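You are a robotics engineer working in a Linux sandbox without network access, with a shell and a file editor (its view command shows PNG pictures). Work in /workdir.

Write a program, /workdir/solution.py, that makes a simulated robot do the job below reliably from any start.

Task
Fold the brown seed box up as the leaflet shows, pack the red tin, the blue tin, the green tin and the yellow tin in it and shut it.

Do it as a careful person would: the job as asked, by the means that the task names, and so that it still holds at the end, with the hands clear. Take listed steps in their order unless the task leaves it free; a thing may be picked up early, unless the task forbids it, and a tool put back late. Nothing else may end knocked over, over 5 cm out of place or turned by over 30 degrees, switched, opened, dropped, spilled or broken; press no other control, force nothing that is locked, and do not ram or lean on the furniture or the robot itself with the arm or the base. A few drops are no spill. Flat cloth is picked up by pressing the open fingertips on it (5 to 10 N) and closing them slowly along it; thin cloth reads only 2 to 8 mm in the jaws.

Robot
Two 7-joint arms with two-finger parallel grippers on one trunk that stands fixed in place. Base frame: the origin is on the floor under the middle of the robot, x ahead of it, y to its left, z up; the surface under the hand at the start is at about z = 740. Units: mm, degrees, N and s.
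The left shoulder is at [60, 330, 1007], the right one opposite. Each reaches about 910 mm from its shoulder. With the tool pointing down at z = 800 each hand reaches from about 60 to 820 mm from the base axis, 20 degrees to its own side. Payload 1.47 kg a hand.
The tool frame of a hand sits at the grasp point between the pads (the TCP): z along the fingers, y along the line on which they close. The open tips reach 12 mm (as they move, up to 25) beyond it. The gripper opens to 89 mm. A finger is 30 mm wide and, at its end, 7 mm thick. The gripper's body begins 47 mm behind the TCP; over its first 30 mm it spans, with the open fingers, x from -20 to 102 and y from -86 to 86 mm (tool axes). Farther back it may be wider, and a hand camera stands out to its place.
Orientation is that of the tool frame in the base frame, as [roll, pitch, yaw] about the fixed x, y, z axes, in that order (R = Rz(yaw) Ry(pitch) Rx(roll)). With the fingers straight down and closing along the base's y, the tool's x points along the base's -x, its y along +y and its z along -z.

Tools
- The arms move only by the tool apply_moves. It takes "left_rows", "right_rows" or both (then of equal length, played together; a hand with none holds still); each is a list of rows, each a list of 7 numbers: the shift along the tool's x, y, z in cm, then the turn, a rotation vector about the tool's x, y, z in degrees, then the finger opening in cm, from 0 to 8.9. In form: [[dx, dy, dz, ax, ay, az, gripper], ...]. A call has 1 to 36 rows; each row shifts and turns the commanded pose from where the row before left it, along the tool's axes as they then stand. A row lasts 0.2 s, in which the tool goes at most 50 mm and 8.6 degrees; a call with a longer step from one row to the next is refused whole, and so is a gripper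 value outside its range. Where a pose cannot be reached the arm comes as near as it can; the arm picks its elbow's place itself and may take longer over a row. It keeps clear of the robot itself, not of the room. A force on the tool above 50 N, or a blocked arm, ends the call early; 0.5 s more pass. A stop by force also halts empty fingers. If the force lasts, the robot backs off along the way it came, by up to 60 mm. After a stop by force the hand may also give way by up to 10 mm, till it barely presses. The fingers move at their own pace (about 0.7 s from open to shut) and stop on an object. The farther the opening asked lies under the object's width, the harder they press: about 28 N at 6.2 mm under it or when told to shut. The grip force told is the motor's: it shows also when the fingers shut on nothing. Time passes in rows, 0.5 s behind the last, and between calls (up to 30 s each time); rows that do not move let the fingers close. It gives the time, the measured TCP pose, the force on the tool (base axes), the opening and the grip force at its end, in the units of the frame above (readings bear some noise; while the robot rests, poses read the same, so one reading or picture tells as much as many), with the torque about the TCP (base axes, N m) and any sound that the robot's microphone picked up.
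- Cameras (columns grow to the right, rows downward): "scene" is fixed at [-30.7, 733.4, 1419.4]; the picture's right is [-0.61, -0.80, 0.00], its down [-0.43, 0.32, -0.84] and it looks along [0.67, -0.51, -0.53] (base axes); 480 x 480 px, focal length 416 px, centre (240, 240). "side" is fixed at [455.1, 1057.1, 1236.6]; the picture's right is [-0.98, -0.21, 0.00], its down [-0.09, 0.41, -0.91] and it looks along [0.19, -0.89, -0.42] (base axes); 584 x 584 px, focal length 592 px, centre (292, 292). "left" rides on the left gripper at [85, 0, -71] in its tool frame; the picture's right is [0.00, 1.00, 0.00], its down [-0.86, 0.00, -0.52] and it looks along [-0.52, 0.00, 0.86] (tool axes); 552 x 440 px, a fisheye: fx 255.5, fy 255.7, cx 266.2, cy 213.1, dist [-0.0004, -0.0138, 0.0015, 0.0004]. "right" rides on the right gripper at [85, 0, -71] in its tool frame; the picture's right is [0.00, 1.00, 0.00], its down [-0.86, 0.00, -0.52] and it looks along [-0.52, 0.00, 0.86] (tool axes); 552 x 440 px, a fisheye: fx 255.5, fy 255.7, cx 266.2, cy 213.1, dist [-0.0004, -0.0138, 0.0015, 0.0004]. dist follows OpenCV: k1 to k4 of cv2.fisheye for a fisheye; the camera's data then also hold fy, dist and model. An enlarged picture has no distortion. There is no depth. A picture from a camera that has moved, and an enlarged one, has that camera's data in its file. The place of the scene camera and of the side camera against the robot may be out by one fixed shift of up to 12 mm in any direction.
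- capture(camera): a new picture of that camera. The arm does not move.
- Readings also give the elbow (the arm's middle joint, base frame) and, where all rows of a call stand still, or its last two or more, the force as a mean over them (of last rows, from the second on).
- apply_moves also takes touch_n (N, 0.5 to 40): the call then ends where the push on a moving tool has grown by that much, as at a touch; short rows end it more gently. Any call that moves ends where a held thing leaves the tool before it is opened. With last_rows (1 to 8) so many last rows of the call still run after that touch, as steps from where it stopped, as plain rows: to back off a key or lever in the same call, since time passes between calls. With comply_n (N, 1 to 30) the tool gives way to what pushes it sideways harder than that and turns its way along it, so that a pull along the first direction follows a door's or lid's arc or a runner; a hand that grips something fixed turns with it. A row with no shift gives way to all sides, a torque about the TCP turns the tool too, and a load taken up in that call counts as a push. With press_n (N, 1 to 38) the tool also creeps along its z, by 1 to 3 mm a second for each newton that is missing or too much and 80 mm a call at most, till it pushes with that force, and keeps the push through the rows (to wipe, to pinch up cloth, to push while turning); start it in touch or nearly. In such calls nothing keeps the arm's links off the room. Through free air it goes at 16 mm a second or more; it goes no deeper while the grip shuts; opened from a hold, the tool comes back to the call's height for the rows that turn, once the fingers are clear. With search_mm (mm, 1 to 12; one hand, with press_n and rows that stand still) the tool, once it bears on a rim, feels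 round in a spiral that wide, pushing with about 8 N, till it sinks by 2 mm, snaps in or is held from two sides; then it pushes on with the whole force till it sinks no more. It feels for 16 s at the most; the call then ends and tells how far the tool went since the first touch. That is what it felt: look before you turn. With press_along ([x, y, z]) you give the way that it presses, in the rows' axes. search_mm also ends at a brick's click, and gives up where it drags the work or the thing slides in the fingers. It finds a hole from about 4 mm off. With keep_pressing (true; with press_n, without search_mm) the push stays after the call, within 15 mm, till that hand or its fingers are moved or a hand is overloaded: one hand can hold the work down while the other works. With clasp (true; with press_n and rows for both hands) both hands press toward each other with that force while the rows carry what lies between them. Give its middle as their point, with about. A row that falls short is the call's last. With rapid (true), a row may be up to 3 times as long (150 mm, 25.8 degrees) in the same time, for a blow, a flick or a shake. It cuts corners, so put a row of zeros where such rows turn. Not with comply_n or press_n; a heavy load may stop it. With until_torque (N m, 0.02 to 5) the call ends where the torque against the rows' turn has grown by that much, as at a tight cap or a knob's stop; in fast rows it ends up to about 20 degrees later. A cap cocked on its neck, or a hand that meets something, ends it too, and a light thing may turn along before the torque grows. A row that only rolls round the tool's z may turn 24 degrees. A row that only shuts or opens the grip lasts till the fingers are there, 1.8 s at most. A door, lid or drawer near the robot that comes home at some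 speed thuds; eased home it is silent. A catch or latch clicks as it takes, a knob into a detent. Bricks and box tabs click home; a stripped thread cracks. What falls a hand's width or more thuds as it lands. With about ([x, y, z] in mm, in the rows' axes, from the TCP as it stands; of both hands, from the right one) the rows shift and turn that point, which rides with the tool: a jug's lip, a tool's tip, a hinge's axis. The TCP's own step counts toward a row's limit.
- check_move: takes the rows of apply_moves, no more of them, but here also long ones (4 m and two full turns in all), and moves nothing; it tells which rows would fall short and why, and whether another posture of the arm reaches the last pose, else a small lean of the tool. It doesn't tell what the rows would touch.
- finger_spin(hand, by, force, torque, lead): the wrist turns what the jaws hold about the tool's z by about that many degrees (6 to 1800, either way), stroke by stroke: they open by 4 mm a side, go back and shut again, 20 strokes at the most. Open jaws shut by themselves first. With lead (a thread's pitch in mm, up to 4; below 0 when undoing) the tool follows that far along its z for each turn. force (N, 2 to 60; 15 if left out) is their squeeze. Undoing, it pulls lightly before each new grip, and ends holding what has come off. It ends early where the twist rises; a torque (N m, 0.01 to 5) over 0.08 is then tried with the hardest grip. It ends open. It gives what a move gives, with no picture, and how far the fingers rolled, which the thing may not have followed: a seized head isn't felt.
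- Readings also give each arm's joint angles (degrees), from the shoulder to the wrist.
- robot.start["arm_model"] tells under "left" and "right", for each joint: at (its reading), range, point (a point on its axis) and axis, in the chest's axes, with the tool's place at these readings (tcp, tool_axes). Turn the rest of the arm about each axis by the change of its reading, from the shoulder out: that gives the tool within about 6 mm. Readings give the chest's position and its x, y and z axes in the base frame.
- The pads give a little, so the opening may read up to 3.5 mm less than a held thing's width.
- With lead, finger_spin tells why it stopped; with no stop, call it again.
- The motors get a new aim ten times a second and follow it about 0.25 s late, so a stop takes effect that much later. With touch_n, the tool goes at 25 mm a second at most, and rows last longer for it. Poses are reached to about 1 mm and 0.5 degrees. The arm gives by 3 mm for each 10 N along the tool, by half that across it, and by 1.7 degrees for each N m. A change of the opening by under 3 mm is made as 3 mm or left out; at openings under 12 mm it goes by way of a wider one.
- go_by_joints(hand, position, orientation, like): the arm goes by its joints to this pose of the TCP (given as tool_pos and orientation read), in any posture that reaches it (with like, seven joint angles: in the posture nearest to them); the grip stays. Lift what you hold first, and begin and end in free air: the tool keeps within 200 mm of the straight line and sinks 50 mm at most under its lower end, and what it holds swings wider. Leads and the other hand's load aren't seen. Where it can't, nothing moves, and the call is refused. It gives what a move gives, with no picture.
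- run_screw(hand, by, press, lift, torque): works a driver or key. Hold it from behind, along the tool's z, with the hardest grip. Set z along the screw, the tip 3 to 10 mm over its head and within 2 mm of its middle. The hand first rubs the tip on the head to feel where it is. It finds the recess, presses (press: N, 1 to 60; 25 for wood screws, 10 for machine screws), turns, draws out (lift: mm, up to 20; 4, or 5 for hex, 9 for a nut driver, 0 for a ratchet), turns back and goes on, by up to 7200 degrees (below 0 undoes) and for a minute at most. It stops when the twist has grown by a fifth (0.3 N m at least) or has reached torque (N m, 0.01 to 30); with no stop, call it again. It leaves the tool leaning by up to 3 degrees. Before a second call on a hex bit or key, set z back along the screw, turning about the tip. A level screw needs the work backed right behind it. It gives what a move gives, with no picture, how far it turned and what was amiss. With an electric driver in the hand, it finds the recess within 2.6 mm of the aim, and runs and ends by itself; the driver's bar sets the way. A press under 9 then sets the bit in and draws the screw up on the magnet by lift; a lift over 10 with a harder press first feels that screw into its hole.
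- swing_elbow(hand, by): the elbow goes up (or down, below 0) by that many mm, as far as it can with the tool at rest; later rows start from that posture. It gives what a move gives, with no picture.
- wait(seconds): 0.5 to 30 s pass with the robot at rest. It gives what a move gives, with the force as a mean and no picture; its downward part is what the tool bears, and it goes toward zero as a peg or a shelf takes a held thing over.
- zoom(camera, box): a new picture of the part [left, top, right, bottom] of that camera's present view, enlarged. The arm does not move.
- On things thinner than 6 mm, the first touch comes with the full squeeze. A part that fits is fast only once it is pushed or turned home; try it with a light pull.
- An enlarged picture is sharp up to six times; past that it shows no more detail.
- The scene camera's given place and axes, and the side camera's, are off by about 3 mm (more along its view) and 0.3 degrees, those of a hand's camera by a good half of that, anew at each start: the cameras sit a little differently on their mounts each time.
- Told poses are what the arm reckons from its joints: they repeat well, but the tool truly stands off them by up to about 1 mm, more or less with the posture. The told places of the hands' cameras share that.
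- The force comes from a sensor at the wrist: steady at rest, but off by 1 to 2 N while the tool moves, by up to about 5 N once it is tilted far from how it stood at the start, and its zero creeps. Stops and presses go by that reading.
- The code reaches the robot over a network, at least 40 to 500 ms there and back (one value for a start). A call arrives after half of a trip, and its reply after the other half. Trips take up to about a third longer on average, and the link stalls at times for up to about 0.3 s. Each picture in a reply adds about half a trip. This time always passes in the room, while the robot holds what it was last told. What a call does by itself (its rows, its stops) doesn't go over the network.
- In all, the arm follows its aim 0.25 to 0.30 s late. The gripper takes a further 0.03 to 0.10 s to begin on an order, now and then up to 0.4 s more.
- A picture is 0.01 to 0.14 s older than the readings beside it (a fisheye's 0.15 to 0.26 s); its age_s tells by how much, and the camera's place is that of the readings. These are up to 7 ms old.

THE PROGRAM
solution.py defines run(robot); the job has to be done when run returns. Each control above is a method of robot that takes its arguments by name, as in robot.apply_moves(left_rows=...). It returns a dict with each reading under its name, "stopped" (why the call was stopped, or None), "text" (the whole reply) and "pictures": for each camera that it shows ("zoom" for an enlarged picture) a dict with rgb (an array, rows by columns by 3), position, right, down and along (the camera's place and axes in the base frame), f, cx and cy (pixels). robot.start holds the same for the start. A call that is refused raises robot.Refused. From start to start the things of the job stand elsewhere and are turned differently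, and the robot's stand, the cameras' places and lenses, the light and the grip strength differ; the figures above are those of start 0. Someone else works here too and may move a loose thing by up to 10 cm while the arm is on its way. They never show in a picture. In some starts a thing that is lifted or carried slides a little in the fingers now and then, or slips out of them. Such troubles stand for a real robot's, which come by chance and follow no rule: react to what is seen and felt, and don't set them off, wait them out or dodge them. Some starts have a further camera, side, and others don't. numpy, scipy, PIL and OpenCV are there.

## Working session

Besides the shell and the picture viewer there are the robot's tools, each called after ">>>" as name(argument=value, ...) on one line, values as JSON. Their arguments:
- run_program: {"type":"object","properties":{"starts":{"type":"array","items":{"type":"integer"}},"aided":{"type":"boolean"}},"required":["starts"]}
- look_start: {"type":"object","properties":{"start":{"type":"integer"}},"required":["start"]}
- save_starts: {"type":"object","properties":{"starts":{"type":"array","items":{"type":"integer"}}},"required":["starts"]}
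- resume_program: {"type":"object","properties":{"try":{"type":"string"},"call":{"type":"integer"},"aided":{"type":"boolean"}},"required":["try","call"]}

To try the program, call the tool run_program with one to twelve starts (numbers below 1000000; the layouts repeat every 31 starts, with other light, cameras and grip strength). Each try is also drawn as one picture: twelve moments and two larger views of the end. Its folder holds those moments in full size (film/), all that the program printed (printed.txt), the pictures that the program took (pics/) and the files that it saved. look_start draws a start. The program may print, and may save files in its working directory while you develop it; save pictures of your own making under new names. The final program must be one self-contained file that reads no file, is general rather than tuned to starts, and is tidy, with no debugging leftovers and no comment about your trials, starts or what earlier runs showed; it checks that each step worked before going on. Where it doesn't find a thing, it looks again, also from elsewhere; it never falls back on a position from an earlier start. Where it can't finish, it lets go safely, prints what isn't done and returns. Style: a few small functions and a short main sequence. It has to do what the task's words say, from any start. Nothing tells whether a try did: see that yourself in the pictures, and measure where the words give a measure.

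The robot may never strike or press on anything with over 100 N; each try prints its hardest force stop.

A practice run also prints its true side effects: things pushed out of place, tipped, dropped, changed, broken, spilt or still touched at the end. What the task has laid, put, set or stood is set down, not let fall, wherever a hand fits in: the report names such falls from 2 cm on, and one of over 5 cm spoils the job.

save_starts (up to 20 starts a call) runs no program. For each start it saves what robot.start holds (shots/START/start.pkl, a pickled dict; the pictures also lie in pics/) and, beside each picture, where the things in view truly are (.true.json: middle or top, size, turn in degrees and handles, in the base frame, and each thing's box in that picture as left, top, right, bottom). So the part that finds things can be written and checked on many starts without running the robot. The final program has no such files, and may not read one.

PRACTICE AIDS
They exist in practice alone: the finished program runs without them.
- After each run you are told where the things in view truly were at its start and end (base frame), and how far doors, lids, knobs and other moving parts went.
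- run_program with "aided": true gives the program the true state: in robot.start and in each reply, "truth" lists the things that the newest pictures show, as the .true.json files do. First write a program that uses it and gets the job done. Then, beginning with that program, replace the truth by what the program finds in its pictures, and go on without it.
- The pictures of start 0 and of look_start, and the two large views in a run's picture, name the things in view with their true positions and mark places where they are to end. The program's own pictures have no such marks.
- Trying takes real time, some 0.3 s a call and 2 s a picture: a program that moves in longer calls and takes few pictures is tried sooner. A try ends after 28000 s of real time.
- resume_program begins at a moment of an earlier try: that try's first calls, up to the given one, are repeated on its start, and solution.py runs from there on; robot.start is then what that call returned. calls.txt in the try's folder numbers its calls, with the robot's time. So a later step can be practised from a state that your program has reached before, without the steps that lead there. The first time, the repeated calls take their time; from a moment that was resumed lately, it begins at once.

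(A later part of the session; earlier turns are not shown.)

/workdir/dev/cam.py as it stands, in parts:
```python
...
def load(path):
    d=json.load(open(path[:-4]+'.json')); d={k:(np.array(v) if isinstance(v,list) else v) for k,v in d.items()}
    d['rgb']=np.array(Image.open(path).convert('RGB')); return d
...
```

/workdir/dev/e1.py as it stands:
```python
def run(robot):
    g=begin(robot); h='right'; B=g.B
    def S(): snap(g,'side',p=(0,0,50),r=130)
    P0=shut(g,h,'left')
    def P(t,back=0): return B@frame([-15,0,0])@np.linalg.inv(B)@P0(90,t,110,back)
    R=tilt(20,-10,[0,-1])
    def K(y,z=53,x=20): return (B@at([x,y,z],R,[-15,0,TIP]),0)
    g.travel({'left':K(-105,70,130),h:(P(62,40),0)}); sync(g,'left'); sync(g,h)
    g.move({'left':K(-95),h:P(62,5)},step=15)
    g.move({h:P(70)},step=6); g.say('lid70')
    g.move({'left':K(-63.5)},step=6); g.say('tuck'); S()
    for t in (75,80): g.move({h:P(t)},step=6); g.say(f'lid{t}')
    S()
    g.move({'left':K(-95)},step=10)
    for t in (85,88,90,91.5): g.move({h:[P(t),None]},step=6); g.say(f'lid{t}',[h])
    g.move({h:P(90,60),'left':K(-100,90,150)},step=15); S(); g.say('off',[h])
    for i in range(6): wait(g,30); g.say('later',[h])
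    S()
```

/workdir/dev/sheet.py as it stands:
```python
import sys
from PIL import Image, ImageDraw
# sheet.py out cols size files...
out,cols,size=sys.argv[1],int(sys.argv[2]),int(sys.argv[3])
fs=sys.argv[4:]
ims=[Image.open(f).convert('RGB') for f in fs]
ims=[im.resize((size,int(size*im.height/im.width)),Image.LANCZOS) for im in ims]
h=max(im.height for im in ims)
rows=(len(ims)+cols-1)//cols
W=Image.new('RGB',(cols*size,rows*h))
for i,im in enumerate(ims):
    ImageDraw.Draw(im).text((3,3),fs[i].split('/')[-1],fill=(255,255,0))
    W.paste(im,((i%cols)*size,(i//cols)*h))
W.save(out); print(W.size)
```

View /workdir/view/a.png

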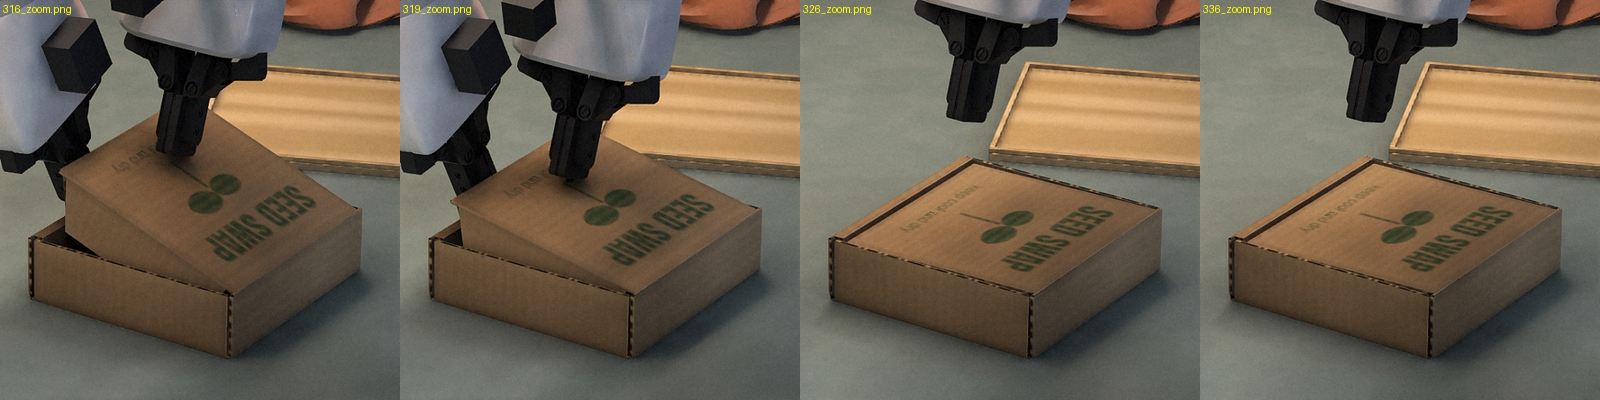

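```bash
cd /workdir
cp dev/e1.py dev/e_tuck.py; cat dev/cam.py; cat dev/layouts.py; ls view; python3 dev/sheet.py view/a.png 5 380 $(for i in 0 1 2 4 5 6 7 8 9 10 11 12 13 14 15 16 17 19 20 21; do echo shots/$i/pics/000_left.png; done)
```

```text
import numpy as np, json, cv2
from PIL import Image
def load(path):
    d=json.load(open(path[:-4]+'.json')); d={k:(np.array(v) if isinstance(v,list) else v) for k,v in d.items()}
    d['rgb']=np.array(Image.open(path).convert('RGB')); return d
def project(pic,P):
    d=np.asarray(P,float)-pic['position']
    x,y,z=d@pic['right'],d@pic['down'],d@pic['along']
    if pic.get('model')=='fisheye':
        r=np.hypot(x,y)+1e-9; th=np.arctan2(r,z); k=pic['dist']
        s=th*(1+k[0]*th**2+k[1]*th**4+k[2]*th**6+k[3]*th**8)/r
    else: s=1/np.maximum(z,1e-6)
    return np.stack([pic['cx']+pic['f']*x*s-0.5,pic['cy']+pic.get('fy',pic['f'])*y*s-0.5],-1)
def ortho(pic,T,xr,yr,res):
    X,Y=np.meshgrid(np.arange(xr[0],xr[1],res),np.arange(yr[1],yr[0],-res))
    P=T[:3,3]+X[...,None]*T[:3,0]+Y[...,None]*T[:3,1]
    uv=project(pic,P).astype(np.float32)
    return cv2.remap(pic['rgb'],uv[...,0],uv[...,1],cv2.INTER_CUBIC)
def grid(im,xr,yr,res,step=20):
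    im=im.copy(); o=im.copy()
    for x in range(int(np.ceil(xr[0]/step))*step,int(xr[1]),step):
        u=int(round((x-xr[0])/res)); cv2.line(o,(u,0),(u,im.shape[0]),(0,255,255),1); cv2.putText(im,str(x),(u+2,12),0,0.4,(255,255,0));cv2.putText(o,str(x),(u+2,12),0,0.4,(255,255,0))
    for y in range(int(np.ceil(yr[0]/step))*step,int(yr[1]),step):
        v=int(round((yr[1]-y)/res)); cv2.line(o,(0,v),(im.shape[1],v),(0,255,255),1); cv2.putText(im,str(y),(2,v-2),0,0.4,(255,255,0));cv2.putText(o,str(y),(2,v-2),0,0.4,(255,255,0))
    return cv2.addWeighted(im,0.75,o,0.25,0)
import sys,pickle; sys.path.insert(0,'dev')
from cam import *; from lib0 import frame,turn
# picture: right = -y, up = +x
T=frame([0,0,740])@turn([0,0,1],-90)
ims=[]
for s in range(31):
    st=pickle.load(open(f'shots/{s}/start.pkl','rb'))
    im=grid(ortho(st['pictures']['left'],T,(-700,400),(250,950),3),(-700,400),(250,950),3,100)
    cv2.putText(im,str(s),(320,220),0,0.8,(255,255,255),2); ims.append(im)
ims+=[ims[0]*0]*4
Image.fromarray(np.vstack([np.hstack(ims[i*5:i*5+5]) for i in range(7)])).save('view/a.png')
for s in range(31):
    for c in ['scene','left','right','side']:
        t=[x for x in json.load(open(f'shots/{s}/pics/000_{c}.true.json'))['things'] if x['name']=='leaflet']
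        if t: print(s,t[0]); break
a.png
all_left_0.png
all_left_1.png
all_left_2.png
all_right_0.png
all_right_1.png
all_right_2.png
all_scene_0.png
all_scene_1.png
all_scene_2.png
b.png
(1900, 1208)
```

View /workdir/view/a.png

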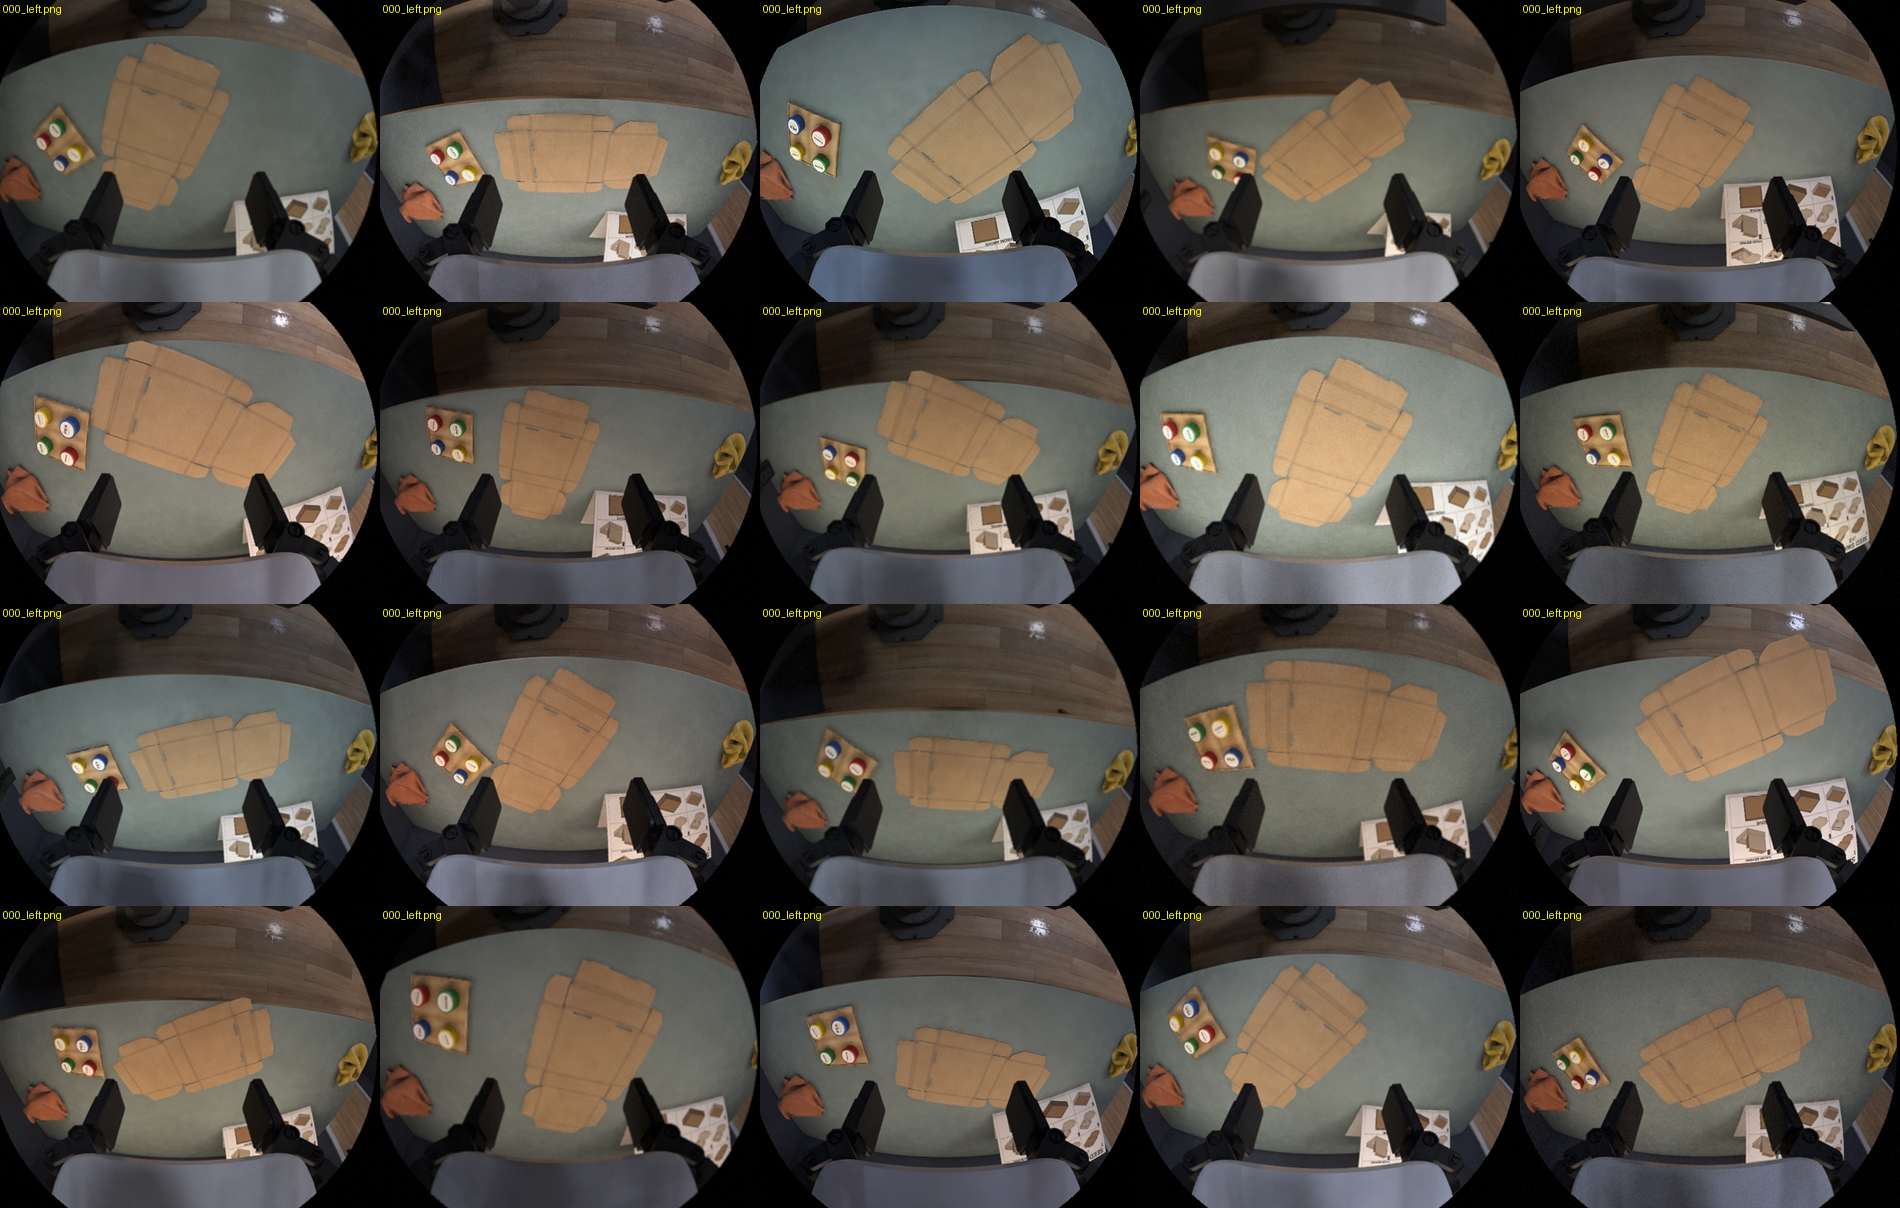

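```bash
cd /workdir; python3 dev/layouts.py | head -3 | cut -c1-300; python3 - <<'EOF'
import json
for s in range(31):
    th={}
    for c in ['scene','left','right','side']:
        try: t=json.load(open(f'/workdir/shots/{s}/pics/000_{c}.true.json'))
        except: continue
        for x in t['things']: th[x['name']]=x
    f=lambda n:(th[n]['centre'][:2],th[n]['yaw']) if n in th else None
    print(s,f('brown seed box'),f('tin board'),[(k,th[k]['centre'],th[k]['size'],th[k]['yaw']) for k in th if 'box' not in k and 'tin' not in k])
EOF
```

```text
0 ([535.0, 36.0], -111.0) None []
1 ([600.0, 191.0], -1.0) ([617.0, -133.0], 17.0) []
2 ([625.0, 218.0], 43.0) ([598.0, -163.0], -115.0) []
3 ([503.0, 223.0], 4.0) ([498.0, -154.0], -77.0) []
4 ([585.0, 126.0], 42.0) ([592.0, -149.0], 162.0) []
5 ([570.0, 182.0], -119.0) ([614.0, -149.0], 130.0) []
6 ([491.0, 103.0], -22.0) None []
7 ([578.0, 188.0], -105.0) ([512.0, -97.0], -14.0) []
8 ([520.0, 216.0], -23.0) ([633.0, -117.0], -106.0) []
9 ([562.0, 114.0], -112.0) None []
10 ([537.0, 45.0], -114.0) ([530.0, -260.0], 1.0) []
11 ([633.0, 199.0], 14.0) ([670.0, -105.0], -169.0) []
12 ([548.0, 170.0], -119.0) ([602.0, -125.0], 38.0) []
13 ([635.0, 262.0], -6.0) ([588.0, -64.0], -129.0) []
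14 ([494.0, 145.0], -6.0) None []
15 ([479.0, 218.0], 27.0) ([599.0, -201.0], -56.0) []
16 ([580.0, 276.0], -159.0) ([584.0, -138.0], 175.0) []
17 ([579.0, 242.0], -106.0) ([481.0, -96.0], -16.0) []
18 ([543.0, 171.0], -94.0) ([597.0, -120.0], -69.0) []
19 ([652.0, 199.0], -12.0) ([538.0, -139.0], -175.0) []
20 ([535.0, 92.0], -130.0) ([490.0, -211.0], -156.0) []
21 ([607.0, 182.0], 28.0) ([617.0, -212.0], 110.0) []
22 ([590.0, 229.0], -87.0) ([548.0, -144.0], 44.0) []
23 ([590.0, 189.0], -8.0) ([572.0, -153.0], -160.0) []
24 ([602.0, 269.0], 3.0) None []
25 ([520.0, 141.0], -5.0) ([481.0, -194.0], 2.0) []
26 ([620.0, 179.0], 15.0) ([514.0, -83.0], -19.0) []
27 ([593.0, 133.0], -32.0) ([584.0, -145.0], -162.0) []
28 ([596.0, 137.0], -78.0) ([604.0, -142.0], 88.0) []
29 ([637.0, 185.0], 22.0) ([617.0, -169.0], -139.0) []
30 ([528.0, 259.0], 14.0) ([512.0, -153.0], 134.0) []
```

View /workdir/view/a.png

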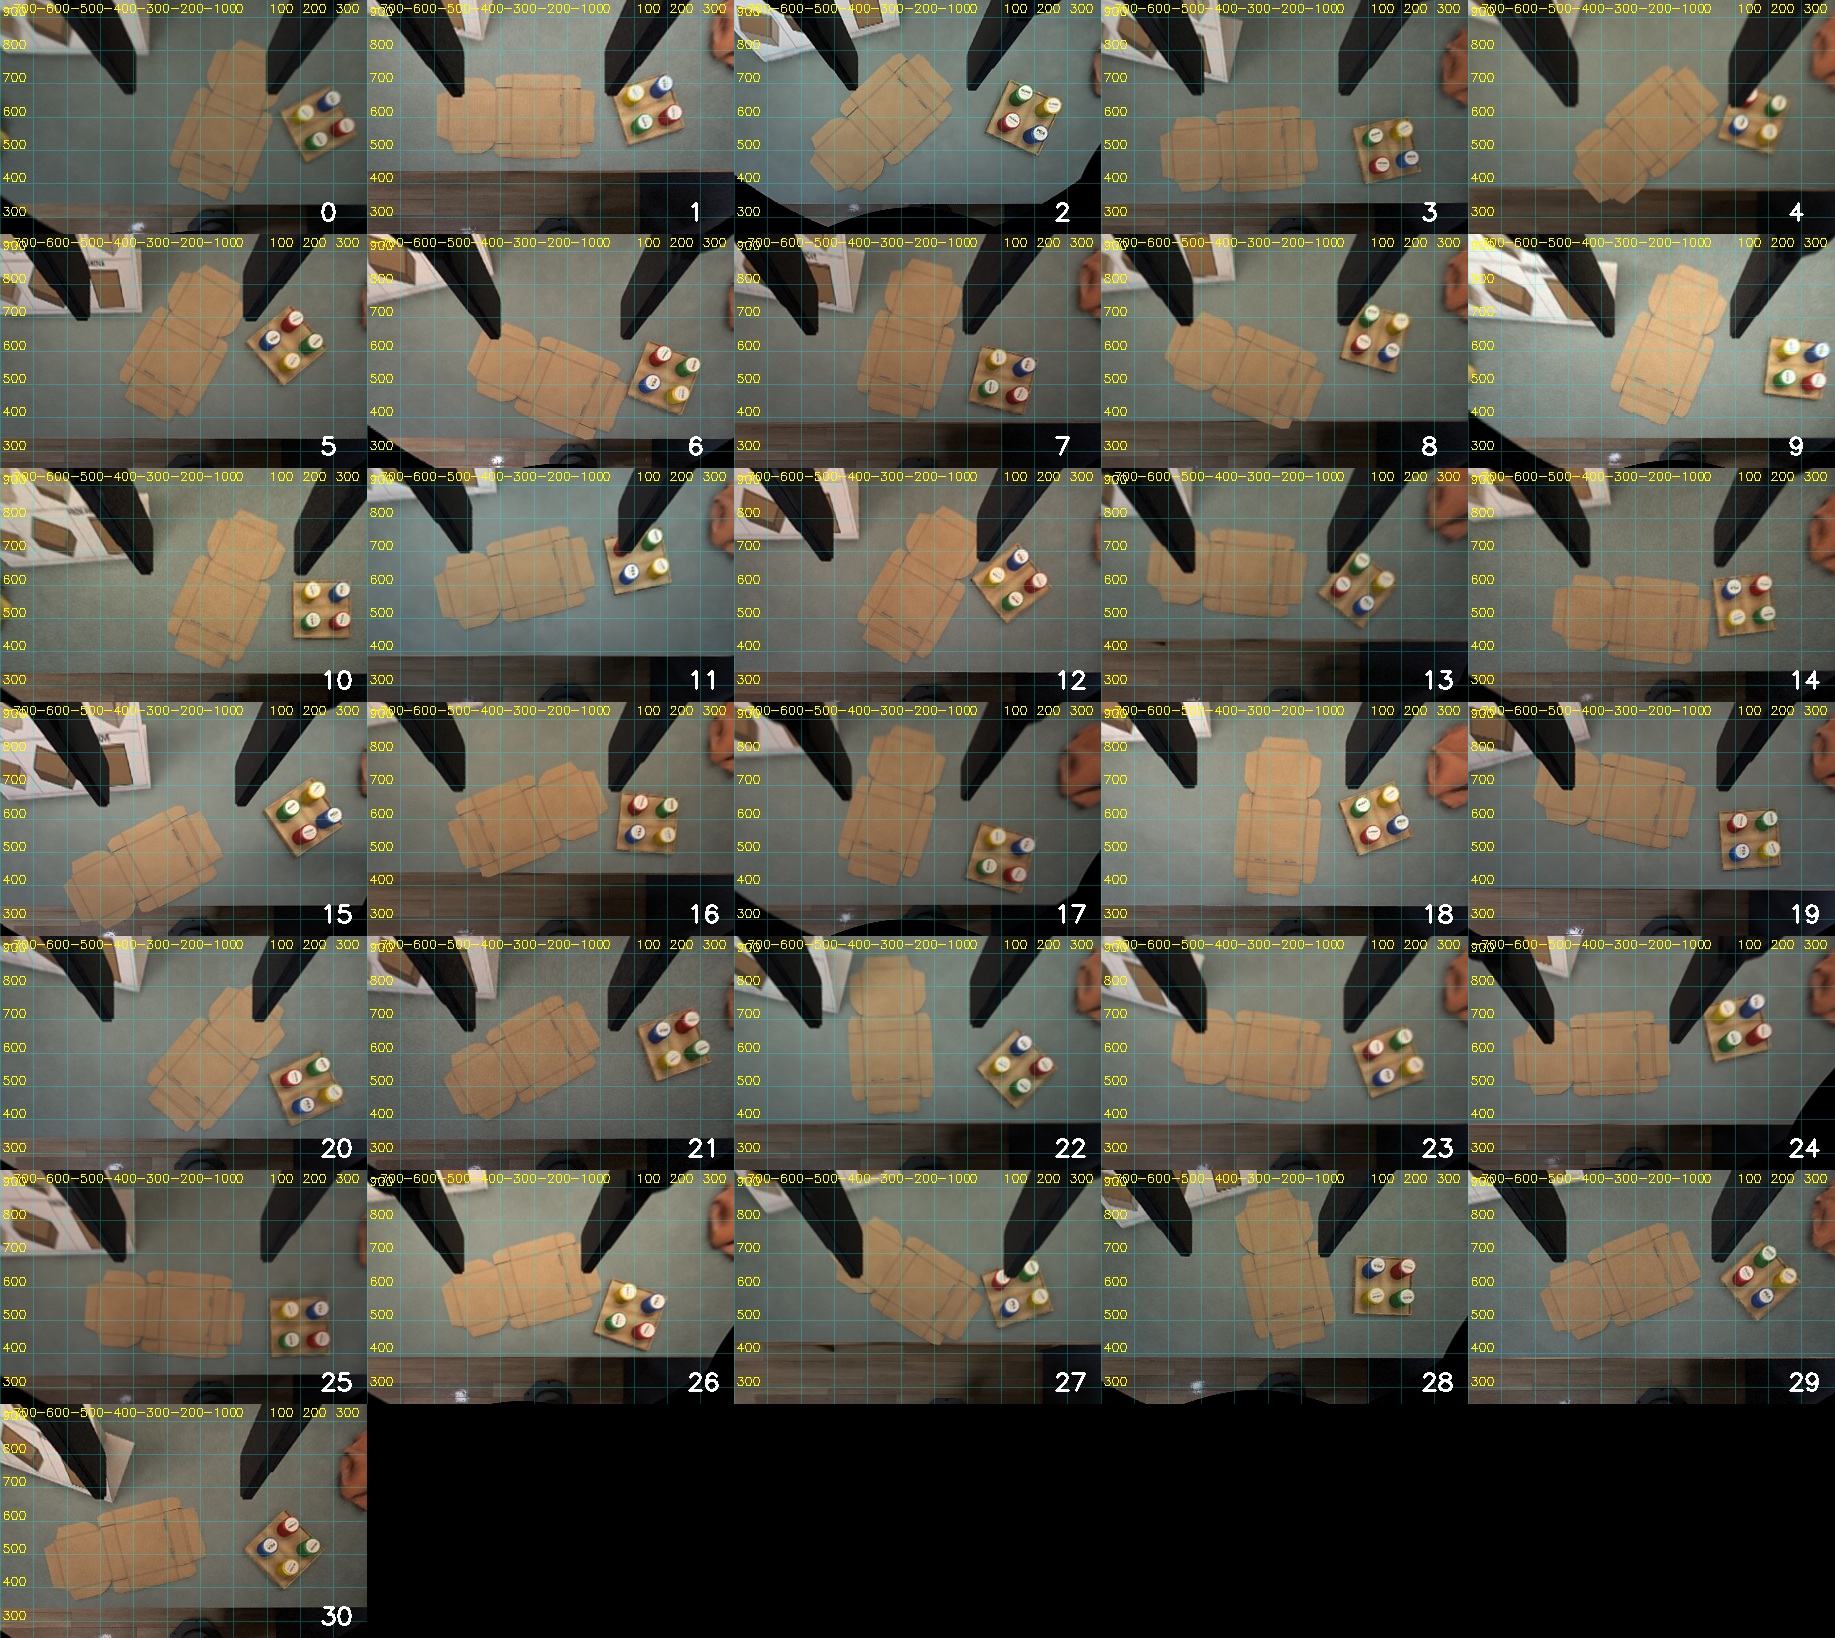

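```bash
cd /workdir; ls dev runs | head -120
```

```text
dev:
cam.py
e1.py
e_tuck.py
e_vee.py
kin.py
last.sh
layouts.py
lib0.py
parts.py
sheet.py
st1.py
summ.py

runs:
003_start0
004_start0
005_start3
006_start3
007_start3
008_start3
009_start3
010_start3
011_start3
012_start3
013_start3
014_start3
015_start3
016_start18
017_start18
018_start18
019_start18
020_start18
021_start18
022_start18
023_start18
024_start18
025_start18
026_start18
027_start18
028_start18
029_start18
030_start18
031_start18
032_start18
033_start18
034_start18
035_start18
036_start18
037_start18
038_start18
039_start18
040_start18
041_start18
042_start18
043_start18
044_start18
045_start18
```

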